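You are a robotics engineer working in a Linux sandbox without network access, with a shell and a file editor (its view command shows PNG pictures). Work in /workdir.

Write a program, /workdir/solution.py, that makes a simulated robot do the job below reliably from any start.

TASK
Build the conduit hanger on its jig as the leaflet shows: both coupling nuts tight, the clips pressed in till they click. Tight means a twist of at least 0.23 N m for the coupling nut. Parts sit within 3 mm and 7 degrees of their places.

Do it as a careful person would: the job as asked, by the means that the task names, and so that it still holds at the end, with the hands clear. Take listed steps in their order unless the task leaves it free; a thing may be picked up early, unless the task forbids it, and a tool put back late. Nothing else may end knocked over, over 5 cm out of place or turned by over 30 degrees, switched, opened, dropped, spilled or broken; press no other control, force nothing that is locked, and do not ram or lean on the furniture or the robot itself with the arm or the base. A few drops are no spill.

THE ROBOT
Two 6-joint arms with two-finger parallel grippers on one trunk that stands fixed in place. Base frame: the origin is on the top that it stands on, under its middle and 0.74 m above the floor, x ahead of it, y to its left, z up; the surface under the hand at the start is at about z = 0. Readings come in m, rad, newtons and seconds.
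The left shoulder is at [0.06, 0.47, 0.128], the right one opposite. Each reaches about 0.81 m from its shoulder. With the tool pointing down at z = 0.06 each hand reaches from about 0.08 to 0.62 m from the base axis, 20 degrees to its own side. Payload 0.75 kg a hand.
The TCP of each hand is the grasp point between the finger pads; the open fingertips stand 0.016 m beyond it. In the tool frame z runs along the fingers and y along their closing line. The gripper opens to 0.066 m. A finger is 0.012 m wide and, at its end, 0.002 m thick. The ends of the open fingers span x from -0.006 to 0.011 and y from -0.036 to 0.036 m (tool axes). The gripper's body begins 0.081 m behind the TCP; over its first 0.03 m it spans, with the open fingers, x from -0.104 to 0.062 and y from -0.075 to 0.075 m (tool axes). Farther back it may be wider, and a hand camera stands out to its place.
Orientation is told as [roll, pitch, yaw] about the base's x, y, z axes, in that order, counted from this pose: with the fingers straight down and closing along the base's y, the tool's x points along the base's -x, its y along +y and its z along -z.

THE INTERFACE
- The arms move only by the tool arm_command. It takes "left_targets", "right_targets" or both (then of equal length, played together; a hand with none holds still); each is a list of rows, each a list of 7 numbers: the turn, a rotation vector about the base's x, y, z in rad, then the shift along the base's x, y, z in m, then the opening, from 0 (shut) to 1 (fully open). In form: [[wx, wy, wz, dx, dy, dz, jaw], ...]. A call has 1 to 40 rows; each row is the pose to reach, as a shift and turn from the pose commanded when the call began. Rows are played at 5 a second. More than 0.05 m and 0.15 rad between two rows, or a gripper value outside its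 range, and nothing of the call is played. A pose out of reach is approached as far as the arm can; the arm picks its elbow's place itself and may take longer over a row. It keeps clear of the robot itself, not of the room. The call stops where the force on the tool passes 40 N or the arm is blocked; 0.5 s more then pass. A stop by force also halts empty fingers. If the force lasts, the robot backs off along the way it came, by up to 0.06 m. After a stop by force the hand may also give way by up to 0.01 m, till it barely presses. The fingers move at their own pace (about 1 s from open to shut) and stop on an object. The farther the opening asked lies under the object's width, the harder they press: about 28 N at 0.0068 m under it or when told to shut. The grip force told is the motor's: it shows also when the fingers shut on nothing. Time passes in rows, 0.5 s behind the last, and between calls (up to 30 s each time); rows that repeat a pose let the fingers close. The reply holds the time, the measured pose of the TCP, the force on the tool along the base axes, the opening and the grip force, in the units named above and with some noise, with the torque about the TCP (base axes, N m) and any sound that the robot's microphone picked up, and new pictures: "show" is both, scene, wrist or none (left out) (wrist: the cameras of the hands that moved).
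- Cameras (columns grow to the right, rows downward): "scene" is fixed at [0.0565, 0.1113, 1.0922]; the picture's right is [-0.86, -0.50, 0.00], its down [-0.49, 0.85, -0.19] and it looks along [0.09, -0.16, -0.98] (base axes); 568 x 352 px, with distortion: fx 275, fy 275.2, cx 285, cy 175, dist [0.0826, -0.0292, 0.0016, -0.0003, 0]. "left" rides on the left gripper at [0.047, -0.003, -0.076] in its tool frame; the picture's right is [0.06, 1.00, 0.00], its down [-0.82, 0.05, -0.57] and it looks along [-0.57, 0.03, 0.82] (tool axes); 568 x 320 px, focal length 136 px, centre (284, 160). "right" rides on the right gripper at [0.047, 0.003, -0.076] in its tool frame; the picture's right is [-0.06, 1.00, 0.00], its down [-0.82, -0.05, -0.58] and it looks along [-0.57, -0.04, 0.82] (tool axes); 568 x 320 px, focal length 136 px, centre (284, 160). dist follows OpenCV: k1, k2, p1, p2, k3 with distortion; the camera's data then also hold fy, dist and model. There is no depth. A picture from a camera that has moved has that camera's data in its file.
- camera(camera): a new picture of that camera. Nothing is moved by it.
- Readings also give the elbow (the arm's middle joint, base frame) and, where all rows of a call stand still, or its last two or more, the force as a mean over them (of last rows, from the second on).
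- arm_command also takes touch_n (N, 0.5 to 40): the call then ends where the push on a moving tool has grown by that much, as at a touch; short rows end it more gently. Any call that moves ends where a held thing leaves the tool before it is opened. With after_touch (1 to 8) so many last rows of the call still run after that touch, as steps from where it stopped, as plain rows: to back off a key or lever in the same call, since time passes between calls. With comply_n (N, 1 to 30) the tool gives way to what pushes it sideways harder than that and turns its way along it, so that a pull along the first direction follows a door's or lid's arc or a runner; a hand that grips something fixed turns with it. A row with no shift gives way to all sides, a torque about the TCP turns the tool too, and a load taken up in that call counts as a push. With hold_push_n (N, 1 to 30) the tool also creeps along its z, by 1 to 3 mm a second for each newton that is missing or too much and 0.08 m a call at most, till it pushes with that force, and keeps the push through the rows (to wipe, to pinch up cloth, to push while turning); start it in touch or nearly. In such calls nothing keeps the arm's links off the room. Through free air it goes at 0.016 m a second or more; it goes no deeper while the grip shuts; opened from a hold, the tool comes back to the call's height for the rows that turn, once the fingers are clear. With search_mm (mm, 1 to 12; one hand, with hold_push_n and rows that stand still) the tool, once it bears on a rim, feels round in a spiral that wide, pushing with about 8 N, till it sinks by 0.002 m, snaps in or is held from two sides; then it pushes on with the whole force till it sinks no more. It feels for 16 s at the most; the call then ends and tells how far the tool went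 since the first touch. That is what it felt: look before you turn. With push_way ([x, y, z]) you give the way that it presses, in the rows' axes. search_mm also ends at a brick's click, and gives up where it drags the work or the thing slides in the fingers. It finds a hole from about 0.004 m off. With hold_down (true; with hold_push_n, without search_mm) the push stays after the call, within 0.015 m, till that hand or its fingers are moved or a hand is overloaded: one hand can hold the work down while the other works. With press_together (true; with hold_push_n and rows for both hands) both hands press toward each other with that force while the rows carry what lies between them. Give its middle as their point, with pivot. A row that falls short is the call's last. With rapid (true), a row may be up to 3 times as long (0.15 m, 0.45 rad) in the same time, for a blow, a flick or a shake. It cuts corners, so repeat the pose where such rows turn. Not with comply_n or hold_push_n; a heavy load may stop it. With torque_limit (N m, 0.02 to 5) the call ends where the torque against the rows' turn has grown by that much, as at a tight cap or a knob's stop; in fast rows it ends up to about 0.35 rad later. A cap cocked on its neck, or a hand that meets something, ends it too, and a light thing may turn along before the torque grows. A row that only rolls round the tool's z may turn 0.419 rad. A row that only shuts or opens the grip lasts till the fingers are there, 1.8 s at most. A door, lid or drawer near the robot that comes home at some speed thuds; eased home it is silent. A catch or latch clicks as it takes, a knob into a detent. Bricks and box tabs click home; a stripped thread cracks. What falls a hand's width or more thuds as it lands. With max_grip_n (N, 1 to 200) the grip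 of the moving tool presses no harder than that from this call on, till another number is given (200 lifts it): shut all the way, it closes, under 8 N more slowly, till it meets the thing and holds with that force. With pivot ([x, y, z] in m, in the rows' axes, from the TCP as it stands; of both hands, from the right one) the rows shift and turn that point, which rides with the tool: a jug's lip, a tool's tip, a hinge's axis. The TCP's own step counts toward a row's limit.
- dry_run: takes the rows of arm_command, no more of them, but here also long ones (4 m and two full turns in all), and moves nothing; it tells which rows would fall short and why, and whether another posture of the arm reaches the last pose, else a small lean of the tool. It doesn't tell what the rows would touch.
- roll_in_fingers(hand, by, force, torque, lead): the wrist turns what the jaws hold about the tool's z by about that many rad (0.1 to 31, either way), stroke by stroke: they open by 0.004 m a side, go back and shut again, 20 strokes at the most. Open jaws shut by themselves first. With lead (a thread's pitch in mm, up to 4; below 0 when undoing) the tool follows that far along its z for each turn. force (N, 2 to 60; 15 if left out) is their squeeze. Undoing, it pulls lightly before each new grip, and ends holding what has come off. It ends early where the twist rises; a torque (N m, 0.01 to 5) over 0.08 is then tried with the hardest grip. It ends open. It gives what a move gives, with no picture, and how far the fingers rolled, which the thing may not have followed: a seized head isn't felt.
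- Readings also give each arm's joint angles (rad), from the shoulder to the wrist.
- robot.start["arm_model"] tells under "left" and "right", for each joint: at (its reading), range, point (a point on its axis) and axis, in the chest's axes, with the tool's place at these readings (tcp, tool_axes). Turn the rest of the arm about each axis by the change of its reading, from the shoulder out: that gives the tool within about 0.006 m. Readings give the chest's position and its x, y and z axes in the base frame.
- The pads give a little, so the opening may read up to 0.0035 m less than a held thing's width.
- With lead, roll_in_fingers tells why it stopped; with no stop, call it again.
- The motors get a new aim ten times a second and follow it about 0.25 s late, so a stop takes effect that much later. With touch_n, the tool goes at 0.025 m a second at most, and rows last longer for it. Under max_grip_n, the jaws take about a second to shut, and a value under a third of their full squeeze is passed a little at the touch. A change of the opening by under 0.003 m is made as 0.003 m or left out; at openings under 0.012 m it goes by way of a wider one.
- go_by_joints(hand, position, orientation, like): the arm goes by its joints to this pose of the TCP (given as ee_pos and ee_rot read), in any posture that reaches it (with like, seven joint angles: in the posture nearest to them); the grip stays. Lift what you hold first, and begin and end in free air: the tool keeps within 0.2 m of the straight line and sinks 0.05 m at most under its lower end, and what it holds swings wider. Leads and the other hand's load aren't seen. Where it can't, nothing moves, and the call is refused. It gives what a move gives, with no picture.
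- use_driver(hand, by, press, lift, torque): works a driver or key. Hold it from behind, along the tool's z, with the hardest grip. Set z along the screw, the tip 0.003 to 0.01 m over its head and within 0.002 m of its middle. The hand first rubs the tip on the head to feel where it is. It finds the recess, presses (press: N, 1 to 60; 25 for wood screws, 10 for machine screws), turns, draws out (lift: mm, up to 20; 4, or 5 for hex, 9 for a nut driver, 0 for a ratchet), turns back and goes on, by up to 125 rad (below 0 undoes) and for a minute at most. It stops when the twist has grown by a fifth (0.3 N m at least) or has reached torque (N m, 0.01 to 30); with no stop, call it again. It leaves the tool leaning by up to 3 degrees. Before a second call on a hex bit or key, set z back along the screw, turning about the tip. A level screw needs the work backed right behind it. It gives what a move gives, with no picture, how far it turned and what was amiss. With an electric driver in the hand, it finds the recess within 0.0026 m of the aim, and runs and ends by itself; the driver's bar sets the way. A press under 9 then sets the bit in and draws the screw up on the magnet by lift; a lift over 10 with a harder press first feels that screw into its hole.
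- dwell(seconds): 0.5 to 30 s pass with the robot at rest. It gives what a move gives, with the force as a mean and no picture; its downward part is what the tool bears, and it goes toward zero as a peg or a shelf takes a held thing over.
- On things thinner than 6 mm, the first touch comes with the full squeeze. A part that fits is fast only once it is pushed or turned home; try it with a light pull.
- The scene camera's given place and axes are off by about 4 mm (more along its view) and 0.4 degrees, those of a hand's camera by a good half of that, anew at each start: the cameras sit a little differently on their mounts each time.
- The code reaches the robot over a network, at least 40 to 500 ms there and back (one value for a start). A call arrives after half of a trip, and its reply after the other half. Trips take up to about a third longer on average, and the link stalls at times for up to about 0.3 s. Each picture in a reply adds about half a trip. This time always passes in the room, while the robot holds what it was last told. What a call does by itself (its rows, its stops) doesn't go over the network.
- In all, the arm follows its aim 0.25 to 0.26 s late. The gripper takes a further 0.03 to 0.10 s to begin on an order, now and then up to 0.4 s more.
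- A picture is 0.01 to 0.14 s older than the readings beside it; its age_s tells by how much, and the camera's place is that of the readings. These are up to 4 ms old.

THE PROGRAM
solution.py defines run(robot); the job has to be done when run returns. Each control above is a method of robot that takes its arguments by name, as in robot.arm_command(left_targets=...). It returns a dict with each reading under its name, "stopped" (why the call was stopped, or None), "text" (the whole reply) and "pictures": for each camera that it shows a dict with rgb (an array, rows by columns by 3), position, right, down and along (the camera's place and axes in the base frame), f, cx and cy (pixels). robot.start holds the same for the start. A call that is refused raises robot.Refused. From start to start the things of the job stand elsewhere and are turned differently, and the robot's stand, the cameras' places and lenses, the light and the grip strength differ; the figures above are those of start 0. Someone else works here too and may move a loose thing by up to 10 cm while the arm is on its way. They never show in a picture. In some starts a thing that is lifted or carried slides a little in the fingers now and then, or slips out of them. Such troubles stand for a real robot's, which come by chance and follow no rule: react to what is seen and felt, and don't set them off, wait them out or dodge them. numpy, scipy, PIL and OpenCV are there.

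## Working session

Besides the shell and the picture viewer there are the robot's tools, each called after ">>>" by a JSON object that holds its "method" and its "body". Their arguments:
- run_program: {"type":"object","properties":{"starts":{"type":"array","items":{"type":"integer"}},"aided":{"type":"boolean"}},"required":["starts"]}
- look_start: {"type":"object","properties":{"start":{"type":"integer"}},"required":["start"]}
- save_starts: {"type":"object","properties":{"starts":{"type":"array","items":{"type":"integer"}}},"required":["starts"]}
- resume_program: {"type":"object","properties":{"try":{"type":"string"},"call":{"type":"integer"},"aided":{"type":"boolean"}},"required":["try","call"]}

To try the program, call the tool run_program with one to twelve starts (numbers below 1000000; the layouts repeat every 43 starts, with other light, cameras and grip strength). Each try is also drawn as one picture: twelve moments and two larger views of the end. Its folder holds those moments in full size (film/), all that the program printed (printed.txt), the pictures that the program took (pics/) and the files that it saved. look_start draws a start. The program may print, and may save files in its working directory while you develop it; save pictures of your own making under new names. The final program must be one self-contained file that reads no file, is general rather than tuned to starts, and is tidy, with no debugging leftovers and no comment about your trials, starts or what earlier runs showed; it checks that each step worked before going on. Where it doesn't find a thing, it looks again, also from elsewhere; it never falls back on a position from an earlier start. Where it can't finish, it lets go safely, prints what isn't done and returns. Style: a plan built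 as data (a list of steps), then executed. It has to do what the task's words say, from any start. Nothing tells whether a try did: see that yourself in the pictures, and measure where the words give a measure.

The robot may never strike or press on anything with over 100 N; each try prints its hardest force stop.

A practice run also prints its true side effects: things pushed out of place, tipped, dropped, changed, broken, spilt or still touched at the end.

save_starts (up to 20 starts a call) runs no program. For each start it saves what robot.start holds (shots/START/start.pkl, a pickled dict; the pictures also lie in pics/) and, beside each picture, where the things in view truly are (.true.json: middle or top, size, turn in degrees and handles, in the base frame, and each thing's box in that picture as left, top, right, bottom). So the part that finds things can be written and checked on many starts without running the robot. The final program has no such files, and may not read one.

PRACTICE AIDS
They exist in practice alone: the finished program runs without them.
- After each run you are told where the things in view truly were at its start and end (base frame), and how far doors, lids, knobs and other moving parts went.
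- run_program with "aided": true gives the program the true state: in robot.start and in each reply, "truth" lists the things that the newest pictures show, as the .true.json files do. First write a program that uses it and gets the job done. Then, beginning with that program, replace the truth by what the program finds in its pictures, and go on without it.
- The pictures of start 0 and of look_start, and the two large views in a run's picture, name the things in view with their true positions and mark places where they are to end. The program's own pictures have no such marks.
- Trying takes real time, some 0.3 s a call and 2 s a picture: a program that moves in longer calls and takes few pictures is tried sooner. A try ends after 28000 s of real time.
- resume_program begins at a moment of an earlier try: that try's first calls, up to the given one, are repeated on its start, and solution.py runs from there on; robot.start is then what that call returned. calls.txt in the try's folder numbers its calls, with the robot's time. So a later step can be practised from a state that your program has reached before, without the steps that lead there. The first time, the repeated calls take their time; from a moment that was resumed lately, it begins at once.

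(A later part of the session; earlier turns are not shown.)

```bash
cd /workdir; cat src/g_looking* src/e_grips* src/d_arm*
```

```text
# ---------------------------------------------------------------- looking at things

ALONE = np.eye(4)
LEAST_SUPPORT, LEAST_LIKENESS = 0.13, 0.6
PARKING = {side: tool_pose([0.27, 0.5 * way, 0.22]) for side, way in SIDE.items()}


def yaws_of(kind, rest, step):
    """Turns about the upright, this far apart, that make a resting part look different."""
    period = 2 * np.pi / sum((rest @ twin @ inverse(rest))[2, 2] > 0.999 for twin in kind.twins)
    return np.arange(0, period - 0.01, step)


def refit(pictures, part, doubts, bench):
    """A part's pose fitted anew, given doubts about it as for spread_of."""
    solid, (tilt, turn, slide, rise) = part.kind.solid, doubts
    spread = spread_of(min(tilt, 0.15 / solid.radius), min(turn, 0.15 / solid.radius), slide, rise)
    return Fit(pictures, [(solid, ALONE)], part.pose, spread_about(spread, np.eye(3), part.middle, part.pose[:3, 3]),
               bench.items(part))


def patch_for(pictures, solid, place, reach):
    return Patch(pictures, solid.ink, place, 1.2 * solid.radius + reach + 18 * MM, max(MM, solid.radius / 50))


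def recognise(pictures, kinds, place, reach, bench, floors):
    """The best of all ways that one of these kinds could rest near a place: (likeness, part).

    The heights that it may rest on are tried in turn while the match is poor; the first is the likeliest. So are the
    kinds that are still missing on the bench.
    """
    solid, results = max((kind.solid for kind in kinds), key=lambda solid: solid.radius), []
    for index, floor in enumerate(floors):
        if any(abs(floor - tried) < 3 * MM for tried in floors[:index]) or any(likeness > 1.05 for likeness, _ in results):
            continue
        patch = patch_for(pictures, solid, [*place[:2], floor + 12 * MM], reach)
        guesses = [(*patch.match([(kind.solid, ALONE)], frame(rot_z(yaw), [*place[:2], floor]) @ rest, reach), kind)
                   for kind in kinds for rest in kind.rests for yaw in yaws_of(kind, rest, min(20 * DEG, 0.008 / solid.radius))]
        for merit, pose, kind in sorted(guesses, key=lambda guess: -guess[0])[:3]:
            fit = refit(pictures, Part(kind, pose), (0.2, 7, 1.5, 1), bench)
            results.append((merit + fit.support - 0.1 * (index > 0) - 0.15 * (not bench.missing(kind.name)), Part(kind, fit.pose)))
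    return max(results, key=lambda result: result[0])


def viewpoints(point):
    """Tool poses from which the hand's camera has a point in its free view, and the camera's offset from it."""
    tools = []
    for yaw, pitch, distance, aside in itertools.product(np.arange(12) * np.pi / 6, np.radians([0, -22, 22, -42, 42]),
                                                         (0.14, 0.18, 0.24, 0.31), (0, -0.5, 0.5)):
        tools.append(tool_pose(point, yaw, pitch) @ shift(0.12 * distance - 0.047, aside * distance, 0.076 - distance))
    tools = np.array(tools)
    return tools, placed(tools, np.array([[0.047, 0, -0.076]]))[:, 0] - point


class Looker:
    """Both arms and what they know of the table; moves them safely and takes pictures."""

    def __init__(self, robot):
        self.robot, self.bench = robot, Bench()
        self.arms = [Arm(robot, side) for side in SIDE]

    def heed(self, arm, went_through):
        """Raise Trouble if a move was stopped, after easing the arm off, or if it lost the held part."""
        reason = arm.reply['stopped'] or 'a pose was out of reach'
        if not went_through:
            arm.follow(arm.swing(arm.q, lifted(arm, arm.pose, 15 * MM)), rest=1)
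            arm.anchor()
            raise Trouble(reason)
        if arm.held and arm.gap < EMPTY_GAP:
            raise Trouble('it slipped out of the fingers')

    def move(self, arm, path, **options):
        self.heed(arm, arm.follow(path, **options))

    def way_to(self, arm, goal):
        """Park the other arm, and find a free way to a pose."""
        for other in self.arms:
            if other is not arm and length(other.pose[:3, 3] - PARKING[other.side][:3, 3]) > 0.04:
                self.move(other, route(other, Relief(self.bench, other.held), PARKING[other.side]), rest=0)
        return route(arm, Relief(self.bench, arm.held), goal)

    def travel(self, arm, goal, **options):
        with arm.trying(goal):
            self.move(arm, self.way_to(arm, goal), **options)

    def can_go(self, arm, first, *onward):
        """Whether the arm can travel to a pose and go on straight to others; near its body the robot is asked."""
        try:
            path = self.way_to(arm, first)
            for start, goal in zip((first, *onward), onward):
                path += arm.line(goal, start)
        except Trouble:
            return False
        tools = np.array([forward(q, arm.side) for q in path])
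        return body_room(arm.side, tools, np.array(path), arm.opening).min() > 30 * MM or arm.reaches(path)

    def view_costs(self, arm, point, earlier, nearest):
        tools, offsets = viewpoints(point)
        distances = np.linalg.norm(offsets, axis=1)
        ways = offsets / distances[:, None]
        costs = posture_cost(arm, tools, FULL_GAP) + 12 * distances + 5 * (distances < nearest) + 3 * (0.85 - ways[:, 2]).clip(0)
        for picture in earlier:
            before = picture.pose[:3, 3] - point
            costs += 9 * (ways @ before / length(before) - 0.75).clip(0)
        some, relief = np.isfinite(costs), Relief(self.bench)
        sights = point + offsets[some, None] * np.linspace(0.25, 1, 8)[:, None]
        costs[some] += (relief.cost(shift(z=-18 * MM) @ tools[some], FULL_GAP) + 3 * (rooms(sights, relief.tight)[0] < 0)
                        + 0.25 * abs(arm.joints(tools[some]) - arm.q).max(1))
        return tools, costs

    def look_at(self, point, earlier=(), arm=None, nearest=0.0):
        """A close picture of a point, from another side than the earlier ones: (arm, picture)."""
        arms = self.arms if arm is None else [arm]
        tools, costs = zip(*(self.view_costs(each, point, earlier, nearest) for each in arms))
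        costs = np.array(costs) + [[0.6 * (length(each.pose[:3, 3] - point) > 0.25)] for each in arms]
        for which, index in zip(*np.unravel_index(np.argsort(costs, None)[:12], costs.shape)):
            arms[which].opening = FULL_GAP
            if np.isfinite(costs[which, index]) and self.can_go(arms[which], tools[which][index]):
                self.travel(arms[which], tools[which][index], rest=2, show='wrist')
                return arms[which], arms[which].picture()
        raise Trouble('a place cannot be looked at')

    def two_looks(self, point, arm=None):
        arm, first = self.look_at(point, arm=arm)
        return [first, self.look_at(point, [first], arm)[1]]


# ---------------------------------------------------------------- the hand and its grips

TIP, PAD_MIDDLE, PAD_HALF = 17.7 * MM, 3.4 * MM, 5.9 * MM
SPARE_GAP, BACK_OFF, NUT_GRIP = 14 * MM, 45 * MM, 16 * MM + TIP
PITCHES = np.radians([0, 15, -15, 30, -30, 37, -37, 45, -45, 53, -53, -60])


def spread_over(*ranges):
    """A grid of points from (first, last, count) ranges."""
    return np.array(list(itertools.product(*(np.linspace(*r) for r in ranges))))


def finger_points():
    """Points on both shut fingers, which taper toward their tips."""
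    points = np.vstack([spread_over((-2.5 - 16 * t, 9.2 + 13 * t, 3), (6 * t, 2 + 22 * t, 2), (17.7 - 63 * t, 0, 1))
                        for t in (0, 0.1, 0.2, 0.35, 0.5, 0.7, 1)]) * MM + [0, 1e-6, 0]
    return np.vstack([points, points * [1, -1, 1]])


FINGERS = finger_points()
PALM = np.vstack([spread_over((-24, 30, 4), (-66, 66, 8), (-50, 0, 1)),
                  spread_over((-45, 64, 6), (-75, 75, 8), (-81, 0, 1)),
                  spread_over((-109, -65, 3), (-45, 45, 6), (-98, 0, 1)),
                  spread_over((-109, 64, 2), (-45, 45, 5), (-120, -150, 2)),
                  spread_over((-45, 45, 2), (-75, 75, 2), (-110, -140, 2)),
                  spread_over((-50, 50, 2), (-45, 45, 3), (-175, -245, 3))]) * MM
FINGER_BALLS = np.array([[1, 4, -24, 15], [1, -4, -24, 15], [2, 20, -90, 17], [2, -20, -90, 17]]) * MM
PALM_BALLS = np.array([[35, 0, -90, 14], [-76, 0, -122, 22], [3, 70, -83, 1], [3, -70, -83, 1], [-4, 0, -161, 37],
                       [-16, 0, -108, 36]]) * MM


def placed(tools, points):
    """Tool-frame points for a stack of tool poses."""
    return points @ tools[:, :3, :3].transpose(0, 2, 1) + tools[:, None, :3, 3]


def opened(points, gaps):
    """Points on the shut fingers, moved apart for each gap."""
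    return points + np.sign(points) * [0, 0.5, 0] * np.reshape(gaps, (-1, 1, 1))


def turns_about_z(count):
    return [rot_z(2 * np.pi * k / count) for k in range(count)]


class Kind:
    """A sort of part: how it can rest on a level top, which turns leave it the same, and how it can be gripped.

    A pinch is (index of the rest, turn of the closing line in degrees, then in mm: width, height of the fingertips,
    offset from the part's middle, and last a cost). Each gives a grip at every pitch of the hand. Skewed pinches
    hold the part less surely; they only serve to fetch it out of a tight corner.
    """

    def __init__(self, name, rests, turns, pinches, fetching=(), either_way_up=False, threaded=False, floor=0.0,
                 yaw_doubt=0.2 * DEG):
        self.name, self.solid, self.threaded, self.floor, self.yaw_doubt = name, SOLIDS[name], threaded, floor, yaw_doubt
        self.rests = [self.resting(turn) for turn in rests]
        flips = [np.eye(3), rot_x(np.pi)] if either_way_up else [np.eye(3)]
        middle = shift(*self.solid.centre)
        self.twins = np.array([middle @ frame(turn @ flip) @ inverse(middle)
                               for turn in turns_about_z(turns) for flip in flips])
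        skewed = [(rest, turn, self.extent(rest, turn), low, offset, 3.0 + 0.6 * abs(offset))
                  for rest, low in fetching for turn in range(15, 180, 15) for offset in (0, -5, 5)]
        grips = [(inverse(self.rests[pinch[0]]) @ frame(rot_z(pinch[1] * DEG)) @ self.grip(pinch[3] * MM, pinch[4] * MM, pitch, yaw),
                  pinch[2] * MM, pinch[5], pinch[0] if pinch in skewed else -1)
                 for pinch in pinches + skewed if pinch[2] < 59 for pitch in PITCHES for yaw in (0, np.pi)]
        if threaded:
            grips.append((tool_pose(UP * NUT_GRIP, np.pi / 2), 17 * MM, 0.0, -1))
        self.grips, self.widths, self.costs, self.only_rest = (np.array(column) for column in zip(*grips))
        self.finishing = (-self.grips[:, 2, 2] > np.cos(46 * DEG)) & (self.only_rest < 0)
        if threaded:
            self.finishing[:-1] = False
        self.reach = np.linalg.norm(self.solid.corners[:, :2], axis=1).max()
        self.long = self.reach > 0.1
        self.skin = self.solid.points[self.solid.rank < 150 / len(self.solid.points)]

    def resting(self, turn):
        place = -turn @ self.solid.centre
        return frame(turn, [place[0], place[1], -(self.solid.corners @ turn.T)[:, 2].min()])

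    def tilts(self, pose):
        """By how much a pose is tilted from each of the rests."""
        return np.arccos([min(1.0, (rest[2, :3] @ (pose @ self.twins)[:, 2, :3].T).max()) for rest in self.rests])

    def extent(self, rest, turn):
        return 2 * abs(carry(frame(rot_z(-turn * DEG)) @ self.rests[rest], self.solid.corners)[:, 1]).max() / MM

    @staticmethod
    def grip(low, offset, pitch, yaw):
        """The tool's pose with the lower corner of its fingertips at this height, closing along y."""
        turn = tool_pose([0, 0, 0], yaw, pitch)
        corner = PAD_MIDDLE - PAD_HALF * np.clip(pitch / (30 * DEG), -1, 1)
        lowest = carry(turn, [[PAD_MIDDLE + way * PAD_HALF, 0, TIP] for way in (1, -1)])[:, 2].min()
        return shift(offset - carry(turn, [corner, 0, TIP])[0], 0, low - lowest) @ turn


def clip_kind(name, radius):
    middle = radius + 10.7
    offset = middle - SOLIDS[name].centre[2] / MM
    return Kind(name, [np.eye(3), rot_y(np.pi / 2) @ rot_z(np.pi / 2), rot_y(np.pi / 2), rot_x(np.pi), rot_x(55 * DEG)], 2,
                [(0, 0, 22, 9.7, 0, 0.0), (0, 90, 2 * radius, middle - 7, 0, 0.3), (1, 0, 2 * radius, 4, offset, 0.0),
                 (1, 0, 2 * radius, 11, offset, 0.5), (2, 0, 22, 8, -6, 0.3), (3, 90, 2 * radius, 3, 0, 0.3)],
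                [(1, 6)])


KINDS = {kind.name: kind for kind in (
    Kind('bolt', [np.eye(3), rot_y(94.8 * DEG)], 6,
         [(0, 0, 10, 15, 0, 0.0), (0, 30, 10, 15, 0, 0.0), (0, 0, 10, 30, 0, 1.0), (1, 0, 10, 1.5, 6, 0.3)], [(1, 1.5)],
         yaw_doubt=4.5 * DEG),
    Kind('square washer', [np.eye(3)], 4, [(0, 0, 41, 1.5, 0, 0.0)], either_way_up=True, floor=14 * MM),
    Kind('strut', [np.eye(3)], 2, [(0, 0, 41, 7, 0, 0.0), (0, 0, 41, 7, 18, 2.0)]),
    Kind('saddle washer', [np.eye(3), rot_y(np.pi / 2), rot_x(np.pi), rot_x(np.pi / 2)], 2,
         [(0, 0, 52, 5, 0, 0.0), (0, 90, 40, 11.8, 0, 0.3), (1, 0, 52, 18, 0, 0.3), (2, 0, 52, 2, 0, 0.3),
          (3, 90, 40, 36, 0, 0.5)], [(0, 5)]),
    Kind('coupling nut', [np.eye(3), rot_y(np.pi / 2)], 6, [(0, 90, 17, 14, 0, 0.0), (1, 0, 19.6, 2, 0, 0.0)], [(1, 2)],
         either_way_up=True, threaded=True),
    clip_kind('small clip', 15.5), clip_kind('large clip', 19))}
STOCK = {name: 1 if name == 'strut' else 2 for name in KINDS}


# ---------------------------------------------------------------- one arm

FULL_GAP, EMPTY_GAP = 66 * MM, 4 * MM
JOINT_SCATTER = np.array([1.8, 2.2, 3.8, 2.2, 3.8, 2.6]) * 1e-3
# What an arm's readings leave out: the offsets of its six joints, then a step of its camera and a step of its foot.
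ERROR_DOUBT = np.r_[0.02, 0.008, 0.008, 0.08, 0.07, 0.05, [0.003] * 3, [2 * MM] * 3, [0.005] * 3, [4.5 * MM] * 3]
TIP_DOUBT = 1.5 * MM
POSTURE_DOUBT = spread_of(0.1, 0.1, 0.4, 0.4)


class Arm:
    """Moves one arm in true coordinates, making up for its joints' friction and for the errors of its readings."""

    def __init__(self, robot, side):
        self.robot, self.side = robot, side
        self.errors = np.zeros(len(ERROR_DOUBT))
        self.extra_lead, self.opening, self.anchored = np.zeros((2, 6)), FULL_GAP, False
        self.held, self.grasp, self.first_grasp, self.shunned, self.clicked = None, np.eye(4), np.eye(4), [], False
        self.take(robot.start)
        self.aim = self.q.copy()
        shot = robot.start['pictures'][side]
        axes = Rotation.from_matrix(np.array([shot['right'], shot['down'], shot['along']]).T).as_matrix()
        self.told_mount = inverse(forward(self.q, side)) @ frame(axes, shot['position'])
        self.warmth = Picture(shot, self.q, self.pose, self.told_mount, self.gap).warmth

    def take(self, reply):
        """Keep a reply's readings; the tool's pose is read more finely than the joints, so it sharpens them."""
        self.reply, self.gap, flip = reply, reply[self.side + '_finger_gap'], -SIDE[self.side]
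        self.clicked |= any(sound in str(reply.get('heard')) for sound in ('snap', 'click'))
        q = np.array(reply[self.side + '_joint angles'])[[0, 1, 3, 4, 5, 6]] * [flip, 1, 1, flip, 1, flip]
        read = frame(Rotation.from_euler('xyz', reply[self.side + '_ee_rot']).as_matrix() @ FINGERS_DOWN,
                     reply[self.side + '_ee_pos'])
        weights = np.array([1, 1, 1, 10, 10, 10.0])
        self.q = q + np.linalg.lstsq(np.vstack([jacobian(q, self.side) * weights[:, None], np.eye(6)]),
                                     np.r_[step_to(read, forward(q, self.side)) * weights, np.zeros(6)], rcond=None)[0]

    @contextlib.contextmanager
    def trying(self, tool):
        """If what is done with the tool at this pose ends in trouble, the pose is shunned from then on."""
        try:
            yield
        except Trouble:
            self.shunned.append(tool)
            raise

    def foot(self, errors):
        return nudged(shift(*shoulder(self.side)), errors[12:]) @ shift(*-shoulder(self.side))

    def tool_at(self, q, errors):
        return self.foot(errors) @ forward(q + errors[:6], self.side)

    def mount(self, errors):
        return nudged(self.told_mount, errors[6:12])

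    def camera_at(self, q, errors):
        return self.tool_at(q, errors) @ self.mount(errors)

    @property
    def push(self):
        """The upward force on the tool, friction included."""
        return self.reply[self.side + '_wrist_force'][2]

    @property
    def twist(self):
        """The torque against a right-handed roll of the tool."""
        return -self.pose[:3, 2] @ self.reply[self.side + '_wrist_torque']

    @property
    def pose(self):
        return self.tool_at(self.q, self.errors)

    def joints(self, pose):
        return joints_for(inverse(self.foot(self.errors)) @ pose, self.side) - self.errors[:6]

    def leads(self, q):
        """How far the aim must lie ahead of each joint to move it down (first row) or up (second row)."""
        g = gravity_torques(q, self.side)
        sag = np.array([0, -3.5 - 2.3 * g[1], -1.5 * g[2], -10 * g[3], -5 * g[4], 0])
        friction = np.array([1.8, 7.5 + 1.35 * abs(g[1]), 6.0, 1.5, 3.0, 1.5])
        return np.array([sag - friction, sag + friction]) * 1e-3 + self.extra_lead

    def call(self, control, **arguments):
        try:
            self.take(getattr(self.robot, control)(**arguments))
        except self.robot.Refused as refusal:
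            raise Trouble('the robot refused a move (%s)' % refusal)

    def anchor(self):
        """Make the commanded pose known, in free air."""
        aim = self.q + self.leads(self.q).mean(0)
        pose = forward(aim, self.side)
        turn = Rotation.from_matrix(pose[:3, :3] @ FINGERS_DOWN).as_euler('xyz')
        self.call('go_by_joints', hand=self.side, position=list(pose[:3, 3]), orientation=list(turn),
                  like=list(self.reply[self.side + '_joint angles']))
        self.aim, self.anchored = aim, True

    def rows(self, poses, start):
        return {self.side + '_targets': [[*step_to(pose, start), self.opening / FULL_GAP] for pose in poses]}

    def play(self, aims, **options):
        """Command these joint aims, one row each, or more where they lie too far apart."""
        poses = [forward(self.aim, self.side)]
        for before, after in zip([self.aim] + aims, aims):
            step = step_to(forward(after, self.side), poses[-1])
            widest = 0.14 if abs(after - before)[:5].any() else 0.4
            count = int(max(length(step[:3]) / widest, length(step[3:]) / 0.045)) + 1
            poses += [forward(before + (after - before) * (k + 1) / count, self.side) for k in range(count)]
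        for first in range(0, len(poses) - 1, 40):
            last = first + 41 >= len(poses)
            self.call('arm_command', **self.rows(poses[first + 1:first + 41], poses[first]), **(options if last else {}))
            if self.reply['stopped'] or 'out of reach' in self.reply['text']:
                self.aim, self.anchored = self.q.copy(), False
                return False
        self.aim = aims[-1]
        return True

    def aims(self, path):
        """Aims that lead joint targets by what friction and weight need, and the way that each joint moves last."""
        aims, before, lead, ways = [], self.q, self.aim - self.q, np.zeros(6, int)
        for q in path:
            moving, leads = abs(q - before) > 0.1 * JOINT_SCATTER, self.leads(q)
            ways = np.where(moving, np.sign(q - before), ways).astype(int)
            lead = np.where(ways > 0, leads[1], np.where(ways < 0, leads[0], np.clip(lead, *np.sort(leads, 0))))
            aims.append(q + lead)
            before = np.where(moving, q, before)
        return aims, ways

    def reaches(self, path):
        """Whether the robot, asked beforehand, would follow joint targets without stopping short of its own body."""
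        poses = [forward(aim, self.side) for aim in self.aims(path)[0][::-(len(path) // 40 + 1)][::-1]]
        try:
            return 'body' not in self.robot.dry_run(**self.rows(poses, forward(self.aim, self.side)))['text']
        except self.robot.Refused:
            return True

    def follow(self, path, rest=3, learn=True, **options):
        """Run through joint targets, and learn from the miss."""
        aims, ways = self.aims(path)
        done = self.play(aims + aims[-1:] * rest, **options)
        if done and learn and rest > 1:
            miss = (path[-1] - self.q) * (ways != 0)
            sure = miss ** 2 / (miss ** 2 + (3 * JOINT_SCATTER) ** 2)
            for row, way in enumerate((-1, 1)):
                self.extra_lead[row] += miss * np.where(ways == way, 0.25 + 0.55 * sure, 0.15 + 0.55 * sure)
        return done

    def line(self, goal, start=None, pace=20 * MM):
        """Joint targets along the straight way to a pose."""
        start = self.pose if start is None else start
        step = step_to(goal, start)
        count = int(max(length(step[3:]) / pace, length(step[:3]) / 0.1)) + 1
        path = [self.joints(nudged(start, step * (k + 1) / count)) for k in range(count)]
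        if np.isnan(path).any():
            raise Trouble('a straight move leaves the reach')
        return path

    def swing(self, start, goal):
        """Joint targets along the straight way in joint space."""
        poses = [forward(start + (goal - start) * t, self.side) for t in np.linspace(0, 1, 9)]
        steps = np.array([step_to(b, a) for a, b in zip(poses, poses[1:])])
        count = int(8 * max(np.linalg.norm(steps[:, :3], axis=1).max() / 0.13,
                            np.linalg.norm(steps[:, 3:], axis=1).max() / 0.038)) + 1
        return [start + (goal - start) * (k + 1) / count for k in range(count)]

    def sink(self, depth):
        """Lower the aim straight down, with the joints' leads as they are."""
        change = self.joints(shift(z=-depth) @ self.pose) - self.joints(self.pose)
        return self.play([self.aim + change * share for share in (0.5, 1, 1, 1)])

    def roll(self, angle, pace, **options):
        """Turn the last joint alone."""
        count = int(abs(angle) / pace) + 1
        return self.play([self.aim + np.r_[np.zeros(5), angle * min(1, (k + 1) / count)] for k in range(count + 2)], **options)

    def relax(self):
        """Stop pressing on whatever the tool touches."""
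        self.play([self.q + self.leads(self.q).mean(0)] * 2)

    def set_jaws(self, opening, **options):
        self.opening = float(np.clip(opening, 0, FULL_GAP))
        self.play([self.aim], **options)

    def picture(self):
        """What the hand's camera shows now; the last reply's picture serves if it has one."""
        shot = self.reply['pictures'].get(self.side)
        if shot is None:
            self.play([self.aim], show='wrist')
            shot = self.reply['pictures'][self.side]
        return Picture(shot, self.q, self.pose, self.mount(self.errors), self.gap, self.warmth)


class Calibration:
    """Finds both arms' reading errors and the jig's place from the poses at which the cameras saw its pockets."""

    def __init__(self, arms, jig):
        self.arms, self.first_jig, self.jig, self.sightings = arms, jig, jig, []
        self.doubt = np.r_[ERROR_DOUBT, ERROR_DOUBT, 0.1, 0.03, 0.03]
        self.values = np.zeros(len(self.doubt))

    def add(self, arm, picture, fit, offset):
        """Take in a fit of something that sits at this offset on the jig."""
        unsure = np.linalg.inv(fit.information + np.eye(6)) + posture_spread(picture, fit.pose[:3, 3])
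        self.sightings.append((arm, picture.q, picture.pose, fit.pose, offset, np.linalg.cholesky(np.linalg.inv(unsure)).T))

    def unpack(self, values):
        return dict(zip(self.arms, values[:-3].reshape(2, -1))), nudged(self.first_jig, np.r_[0, 0, values[-3:], 0])

    def misses(self, values):
        errors, jig = self.unpack(values)
        return np.array([weight @ step_to(camera @ inverse(arm.camera_at(q, errors[arm])) @ jig @ offset, seen)
                         for arm, q, camera, seen, offset, weight in self.sightings]).reshape(-1, 6)

    def misfit(self, values):
        """Wild sightings count for little; straight ahead of the shoulder the fingertips lie about where they are read."""
        misses, tips = self.misses(values), []
        for arm, errors in self.unpack(values)[0].items():
            ahead = tool_pose(shoulder(arm.side) + [0.34, 0, -0.08])
            tips += list(arm.tool_at(joints_for(ahead, arm.side), errors)[:3, 3] - ahead[:3, 3])
        misses /= np.sqrt(1 + np.linalg.norm(misses, axis=1, keepdims=True) / 6)
        return np.r_[misses.ravel(), np.array(tips) / TIP_DOUBT, values / self.doubt]

    def solve(self):
        self.values = least_squares(self.misfit, self.values, x_scale=self.doubt, max_nfev=3).x
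        errors, self.jig = self.unpack(self.values)
        for arm in self.arms:
            arm.errors = errors[arm]

    def agreeing(self, arm):
        """How many of an arm's sightings the result explains."""
        return sum(sighting[0] is arm and length(miss) < 5 for sighting, miss in zip(self.sightings, self.misses(self.values)))


def posture_spread(picture, point):
    """The camera's own unsteadiness, as a step about a point that it looks at."""
    return spread_about(POSTURE_DOUBT, np.eye(3), picture.pose[:3, 3], point)
```

```bash
cd /workdir; cat src/f_bench* 
```

```text
# ---------------------------------------------------------------- what stands on the table

CELL, MAP_CORNER, MAP_SHAPE = 2 * MM, np.array([-0.3, -0.85]), (600, 850)
PLACES = (np.moveaxis(np.indices(MAP_SHAPE), 0, -1) * CELL + MAP_CORNER).astype(np.float32)
CLUTTER_HEIGHT = 15 * MM


def cells(points):
    index = ((points[..., :2] - MAP_CORNER) / CELL + 0.5).astype(int)
    return index[..., 0].clip(0, MAP_SHAPE[0] - 1), index[..., 1].clip(0, MAP_SHAPE[1] - 1)


def widened(image, radius):
    size = 2 * round(radius / CELL) + 1
    return cv2.dilate(image, cv2.getStructuringElement(cv2.MORPH_ELLIPSE, (size, size)))


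def footprint(points):
    """A map of the points' convex hull."""
    mask = np.zeros(MAP_SHAPE, np.uint8)
    cv2.fillConvexPoly(mask, cv2.convexHull(np.stack(cells(points)[::-1], 1).astype(np.int32)), 1)
    return mask > 0


def rooms(points, *maps):
    """The least height of each set of points over each height map."""
    index = np.ravel_multi_index(cells(points), MAP_SHAPE)
    return np.array([(points[..., 2] - heights.take(index)).min(-1) for heights in maps])


class Part:
    def __init__(self, kind, pose):
        self.kind, self.pose, self.fitted, self.studied, self.support, self.tries = kind, pose, False, False, 1.0, 0

    @property
    def middle(self):
        return carry(self.pose, self.kind.solid.centre)

    @property
    def bottom(self):
        return carry(self.pose, self.kind.solid.corners)[:, 2].min()

    @property
    def item(self):
        return self.kind.solid, self.pose

    @property
    def askew(self):
        return self.kind.tilts(self.pose).min() > 8 * DEG

    @property
    def ground(self):
        """A map of what the part covers."""
        return footprint(carry(self.pose, self.kind.solid.corners))

    def lies_on(self, other):
        return other.ground[cells(self.middle)] and self.middle[2] > other.middle[2]

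    def rest_at(self, pose):
        """Take a fitted pose, but not one that reaches into the table."""
        self.pose = pose
        self.pose = shift(z=max(0.0, -self.bottom)) @ pose


class Relief:
    """Height maps of the obstacles, widened by little, more and much."""

    def __init__(self, bench, without=None):
        heights = np.zeros(MAP_SHAPE, np.float32)
        for solid, pose in bench.items(without) + bench.board():
            for prism in solid.prisms:
                corners = carry(pose, np.vstack(prism.rings))
                mask = footprint(corners)
                heights[mask] = np.maximum(heights[mask], corners[:, 2].max())
        self.tight, self.roomy, self.wide = (np.maximum(widened(heights, r * MM), bench.tall) for r in (2, 8, 16))
        self.doubtful = np.maximum(self.roomy, bench.clutter * np.float32(CLUTTER_HEIGHT))
        self.holder = bench.holder * np.float32(CLUTTER_HEIGHT)

    def cost(self, tools, gaps):
        """For tool poses: nothing in the open, more near obstacles, infinite where the hand would touch."""
        fingers = rooms(placed(tools, opened(FINGERS, gaps)), self.tight, self.roomy, self.doubtful, self.holder) < 0.7 * MM
        palm = rooms(placed(tools, PALM), self.roomy, self.wide, self.doubtful) < np.array([[6], [14], [8]]) * MM
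        return np.where(fingers[0] | palm[0], np.inf, [0.5, 1, 8] @ fingers[1:] + [0.5, 3] @ palm[1:])


class Bench:
    """What is known of the table: the jig, the parts, the leaflet and where other things lie."""

    def __init__(self):
        self.jig, self.parts, self.leaflet = None, [], None
        self.tall = np.zeros(MAP_SHAPE, np.float32)
        self.clutter, self.holder, self.misleading = np.zeros((3, *MAP_SHAPE), bool)

    def missing(self, name):
        return max(0, STOCK[name] - sum(part.kind.name == name for part in self.parts))

    def board(self):
        return [] if self.jig is None else [(BOARD, self.jig)] + [(TAB, self.jig @ shift(x * MM)) for x in (-182, 182)]

    def pockets(self):
        return [] if self.jig is None else [(POCKET, self.jig @ shift(x)) for x in (-HALF_SPAN, HALF_SPAN)]

    def fitted(self):
        return [part.item for part in self.parts if part.fitted]

    def items(self, without=None):
        return self.pockets() + [part.item for part in self.parts if part is not without]

    def known_things(self, ink=None):
        """What is masked out of a picture when a part is looked for: all things, or those that might show its ink."""
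        labels = [(LABEL, self.jig @ shift(y=y * MM)) for y in (-29, 29)]
        items = [item for item in self.items() if ink in (None, item[0].ink)]
        return items + self.board()[1:] + labels + [(LEAFLET, self.leaflet)] + OWN_BODY

    def floors(self, place, likely):
        """The heights that a part at a place may rest on, beginning with some likely ones."""
        if footprint(carry(self.jig, BOARD.corners))[cells(place)]:
            likely = [height for height in likely if height > BOARD_TOP] + [BOARD_TOP, TRAY_FLOOR - MM]
        return likely + [float(Relief(self).tight[cells(place)])]

    def mind_ground(self, part):
        """Remember that something unknown lies under a part."""
        self.clutter |= widened(np.uint8(part.ground), 15 * MM) > 0

    def stand_leaflet(self, pose):
        """The leaflet stands like a tent, with its ridge along the y of its pose."""
        across, along = np.moveaxis(abs((PLACES - pose[:2, 3]) @ pose[:2, :2]), -1, 0) / MM
        heights = LEAFLET_HEIGHT * MM * (1 - across / (LEAFLET_DEPTH / 2)) * (along < LEAFLET_WIDTH / 2)
        self.leaflet, self.tall = pose, widened(heights.clip(0).astype(np.float32), 14 * MM)

    def free_spots(self, relief, count=9):
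        """The barest places in the middle of the table, spread out."""
        taken = (relief.tight > 0) | self.clutter
        distance = ndimage.distance_transform_edt(~taken) * CELL
        spots = spread_over((0.16, 0.46, 16), (-0.34, 0.34, 35))
        merit, chosen = np.minimum(distance[cells(spots)], 0.07) - 0.06 * abs(spots[:, 1]), []
        for _ in range(count):
            chosen.append(spots[merit.argmax()])
            merit[np.linalg.norm(spots - chosen[-1], axis=1) < 0.09] = -1
        return chosen


# ---------------------------------------------------------------- which postures the arms can take

def body_room(side, tools, q, gaps):
    """About how much nearer the robot lets the hand come to the arm's foot, its upper arm and the trunk."""
    balls = np.hstack([placed(tools, opened(FINGER_BALLS[:, :3], gaps)), placed(tools, PALM_BALLS[:, :3])])
    lean, near = q[:, 1] + 0.31, balls - shoulder(side)
    upper = np.stack([np.sin(lean) * np.cos(q[:, 0]), np.sin(lean) * np.sin(q[:, 0]), np.cos(lean)], 1)[:, None]
    along = (near * upper).sum(2, keepdims=True).clip(0, length(UPPER_ARM))
    ahead, aside = near[..., 0].clip(0), abs(near[..., 1])
    out = np.max([ahead, aside, (ahead + aside) / np.sqrt(2)], 0) - 0.115
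    distances = [np.maximum(out, 0.25 * out + balls[..., 2] - 0.095), np.linalg.norm(near - along * upper, axis=2) - 0.055,
                 np.linalg.norm(balls[..., :2], axis=2) - 0.059]
    return (np.min(distances, 0) - np.r_[FINGER_BALLS[:, 3], PALM_BALLS[:, 3]]).min(1)


def posture_cost(arm, tools, gaps):
    """For tool poses: nothing at ease, more near a limit of the arm, infinite beyond it."""
    q = arm.joints(tools)
    inward = -SIDE[arm.side] * q[:, 0]
    with np.errstate(invalid='ignore'):
        margins = np.array([(1.325 - inward) / 0.08, (inward + 1.12) / 0.08, (1.18 - q[:, 1]) / 0.1, (q[:, 2] - 0.5) / 0.4,
                            (3.0 - q[:, 2]) / 0.1, (2.6 - abs(q[:, 3])) / 0.6, (q[:, 4] - 0.3) / 0.3, (2.15 - q[:, 4]) / 0.15,
                            (2.93 - abs(q[:, 5])) / 0.3, (body_room(arm.side, tools, q, gaps) + 10 * MM) / (40 * MM),
                            (SIDE[arm.side] * tools[:, 1, 3] + 0.3) / 0.01])
        costs = np.where((margins > 0).all(0), 1.5 * ((1 - margins).clip(0) ** 2).sum(0), np.inf)
    for tool in arm.shunned:
        near = np.linalg.norm(tools[:, :3, 3] - tool[:3, 3], axis=1) < 0.04
        same_line, same_turn = abs(tools[:, :3, 1] @ tool[:3, 1]) > np.cos(12 * DEG), abs(tools - tool).max((1, 2)) < 0.2
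        costs += near * (1.5 * same_line + 4 * same_turn)
    return costs


def clear_way(arm, relief, postures):
    """Whether the hand and what it holds pass freely along straight joint moves through these postures."""
    q = np.array([step for a, b in zip(postures, postures[1:])
                  for step in np.linspace(a, b, 3 + int(abs(b - a) @ [40, 40, 30, 14, 14, 8]))])
    tools = np.array([arm.tool_at(each, arm.errors) for each in q])
    gap = max(arm.gap, arm.opening)
    hand = opened(FINGERS, gap)[0]
    if arm.held:
        hand = np.vstack([hand, carry(arm.grasp, arm.held.kind.skin)])
    hand = placed(tools, np.vstack([hand, PALM]))
    room, body = rooms(hand, np.maximum(relief.wide, CLUTTER_HEIGHT))[0], body_room(arm.side, tools, q, gap)
    drifts = [np.linalg.norm((hand - hand[k])[..., :2], axis=2).max(1) for k in (0, -1)]
    ample = (28 if arm.held and arm.held.kind.long else 10) * MM
    needed = np.min([room[k] - 3 * MM + drift for k, drift in zip((0, -1), drifts)], 0).clip(None, ample)
    return (room > needed).all() and (body > min(0, body[0] - 2 * MM, body[-1] - 2 * MM)).all()


def route(arm, relief, goal):
    """Joint targets that lead to a pose: straight if that is free, else lifted, else by way of the open middle."""
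    start, end = arm.pose, arm.joints(goal)
    if np.isnan(end).any():
        raise Trouble('a pose is beyond the %s arm' % arm.side)
    for detour, height in itertools.product((None, 0.3, 0.12), (0, 0.02, 0.04, 0.06, 0.09, 0.12, 0.16, 0.2)):
        level = min(start[2, 3], goal[2, 3]) + height
        postures = [arm.q] + [lifted(arm, pose, level - pose[2, 3]) for pose in (start, goal)] + [end]
        if detour:
            middle = arm.joints(tool_pose([0.31, detour * SIDE[arm.side], max(level, 0.14)]))
            postures.insert(2, np.r_[middle[:5], (arm.q[5] + end[5]) / 2])
        if clear_way(arm, relief, postures):
            return [q for a, b in zip(postures, postures[1:]) if abs(b - a).max() > 5e-3
                    for q in arm.swing(a, b) + [b]][:-1] or [end]
    raise Trouble('no free way for the %s arm' % arm.side)


def lifted(arm, pose, rise):
    """The posture for a pose raised straight up, or as nearly so as the arm allows."""
    inward = (np.array([0.3, 0.25 * SIDE[arm.side], 0]) - pose[:3, 3]) * [1, 1, 0]
    rise = max(rise, 0)
    poses = np.array([shift(*(UP * rise * up + inward / length(inward) * rise * across)) @ pose
                      for up in (1, 0.6, 0.3) for across in (0, 0.3, 0.6)])
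    usable = np.isfinite(posture_cost(arm, poses, arm.opening))
    return arm.joints(poses[usable.argmax()] if usable.any() else pose)


# ---------------------------------------------------------------- how to get a part to its place

REGRIP_COST = 3.0


class Choices:
    """For a part at one of several equal poses: the cost of each grip by each arm, and the tool's pose for it."""

    def __init__(self, arms, kind, poses, relief, usable=True, headroom=20 * MM):
        tools = (np.array(poses)[:, None, None] @ kind.twins[:, None] @ kind.grips).reshape(-1, len(kind.grips), 4, 4)
        level = (tools[..., 2, 2] < -np.cos(62 * DEG)) & (abs(tools[..., 2, 1]) < np.sin(24 * DEG)) & usable
        costs = np.full((len(arms), *level.shape), np.inf)
        gaps = np.broadcast_to(kind.widths + SPARE_GAP, level.shape)[level]
        near = tools[level]
        back, above = near @ shift(z=-BACK_OFF), shift(z=headroom) @ near
        reach = np.array([posture_cost(arm, np.vstack([near, back, above]), np.tile(gaps, 3)).reshape(3, -1).max(0)
                          for arm in arms])
        some = np.isfinite(reach).any(0)
        reach[:, some] += np.max([relief.cost(near[some] @ shift(z=-share * BACK_OFF), gaps[some])
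                                  for share in (0, 0.5)], 0)
        costs[:, level] = reach + 1.2 * (1 + near[:, 2, 2]) + 6 * near[:, 2, 1] ** 2
        self.costs, self.tools = costs.min(1) + kind.costs / 2, tools[costs.argmin(1), np.arange(len(kind.grips))]


class Transfer:
    """One pick and place: the arm, its tool's pose, the part's pose in its grip, and where the part is to be let go."""

    def __init__(self, arm, tool, grasp, width, skewed, target=None, final=False):
        self.arm, self.tool, self.grasp, self.width, self.skewed = arm, tool, grasp, width, skewed
        self.target, self.final, self.opening = target, final, min(FULL_GAP, width + SPARE_GAP)


def stages(arms, kind, spot, relief, usable):
    """The ways to put a part down at a spot between two grips."""
    for index, rest in enumerate(kind.rests[:2]):
        period = 2 * np.pi / sum((rest @ twin @ inverse(rest))[2, 2] > 0.999 for twin in kind.twins)
        for yaw in np.arange(0, period - 0.01, np.pi / (12 if kind.long else 6)):
            pose = frame(rot_z(yaw), [*spot, 0]) @ rest
            under = cells(carry(pose, kind.skin))
            if not relief.wide[under].any() and not relief.doubtful[under].any():
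                yield Choices(arms, kind, [pose], relief, usable & np.isin(kind.only_rest, (-1, index)))


def first_grips(arms, part, relief):
    kind = part.kind
    return Choices(arms, kind, [part.pose], relief, np.isin(kind.only_rest, (-1, kind.tilts(part.pose).argmin())))


def next_transfer(arms, bench, part, goals, aside=False):
    """The first pick and place of the cheapest sequence that brings a part to one of its goal poses.

    With aside, that first one takes the part to a bare spot elsewhere.
    """
    kind, relief = part.kind, Relief(bench, part)
    start = first_grips(arms, part, relief)
    ends = [Choices(arms, kind, goals, relief, kind.finishing, headroom=40 * MM)]
    usable = (kind.only_rest < 0) | (start.costs.min(0) < start.costs.min() + 0.5)
    spots = ([] if aside else [part.middle[:2]]) + bench.free_spots(relief)
    for tried in range(len(spots) + 1):
        costs, onward = np.array([end.costs for end in ends]), np.r_[0, np.full(len(ends) - 1, np.inf)]
        for _ in range(4):
            holding = (costs + onward[:, None, None]).min(0)
            onward[1:] = (costs[1:] + np.where(kind.only_rest < 0, holding, np.inf)).min((1, 2)) + REGRIP_COST
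        onward[0] = np.inf if aside else 0
        totals = start.costs + costs + onward[:, None, None]
        if tried == len(spots) or totals.min() <= start.costs.min() + REGRIP_COST + 0.6 * tried:
            break
        ends += stages(arms, kind, spots[tried], relief, usable)
    if not np.isfinite(totals.min()):
        return makeshift_transfer(arms, part, relief)
    end, arm, grip = np.unravel_index(totals.argmin(), totals.shape)
    grasp = inverse(kind.grips[grip])
    return Transfer(arms[arm], start.tools[arm, grip], grasp, kind.widths[grip], kind.only_rest[grip] >= 0,
                    ends[end].tools[arm, grip] @ grasp, end == 0)


def makeshift_transfer(arms, part, relief):
    """The best pinch across a part that lies so that no planned grip suits it."""
    points, tools, widths, costs = carry(part.pose, part.kind.solid.points), [], [], []
    for yaw, pitch, offset, low in spread_over((0, 345 * DEG, 24), (-45 * DEG, 45 * DEG, 5), (-16 * MM, 16 * MM, 5),
                                               (part.bottom + 1.5 * MM, points[:, 2].max() - 3 * MM, 7)):
        tool = frame(rot_z(yaw), [*part.middle[:2], 0]) @ Kind.grip(low, offset, pitch, 0)
        between = carry(inverse(tool), points)
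        between = between[(abs(between[:, 0] - PAD_MIDDLE) < PAD_HALF + MM) & (between[:, 2] < TIP)]
        if len(between) and EMPTY_GAP < np.ptp(between[:, 1]) < FULL_GAP - 8 * MM:
            one, other = (between[way * between[:, 1] > (way * between[:, 1]).max() - MM].mean(0) for way in (1, -1))
            tools.append(tool @ shift(y=(one[1] + other[1]) / 2))
            widths.append(np.ptp(between[:, 1]) + 2 * MM)
            costs.append(6 * max(0, 1 - (TIP - max(one[2], other[2])) / (5 * MM)) + length((one - other)[::2]) / (4 * MM)
                         + length((carry(tool, (one + other) / 2) - part.middle)[:2]) / (10 * MM) + abs(pitch) / 2)
    tools, gaps = np.array(tools), np.minimum(np.array(widths) + SPARE_GAP, FULL_GAP)
    costs = [costs + relief.cost(tools, gaps) + posture_cost(arm, tools, gaps)
             + posture_cost(arm, tools @ shift(z=-BACK_OFF), gaps) for arm in arms]
    if not np.isfinite(np.min(costs)):
        raise Trouble('no grip suits the %s' % part.kind.name)
    arm, best = np.unravel_index(np.argmin(costs), np.shape(costs))
    return Transfer(arms[arm], tools[best], inverse(tools[best]) @ part.pose, widths[best], True)
```

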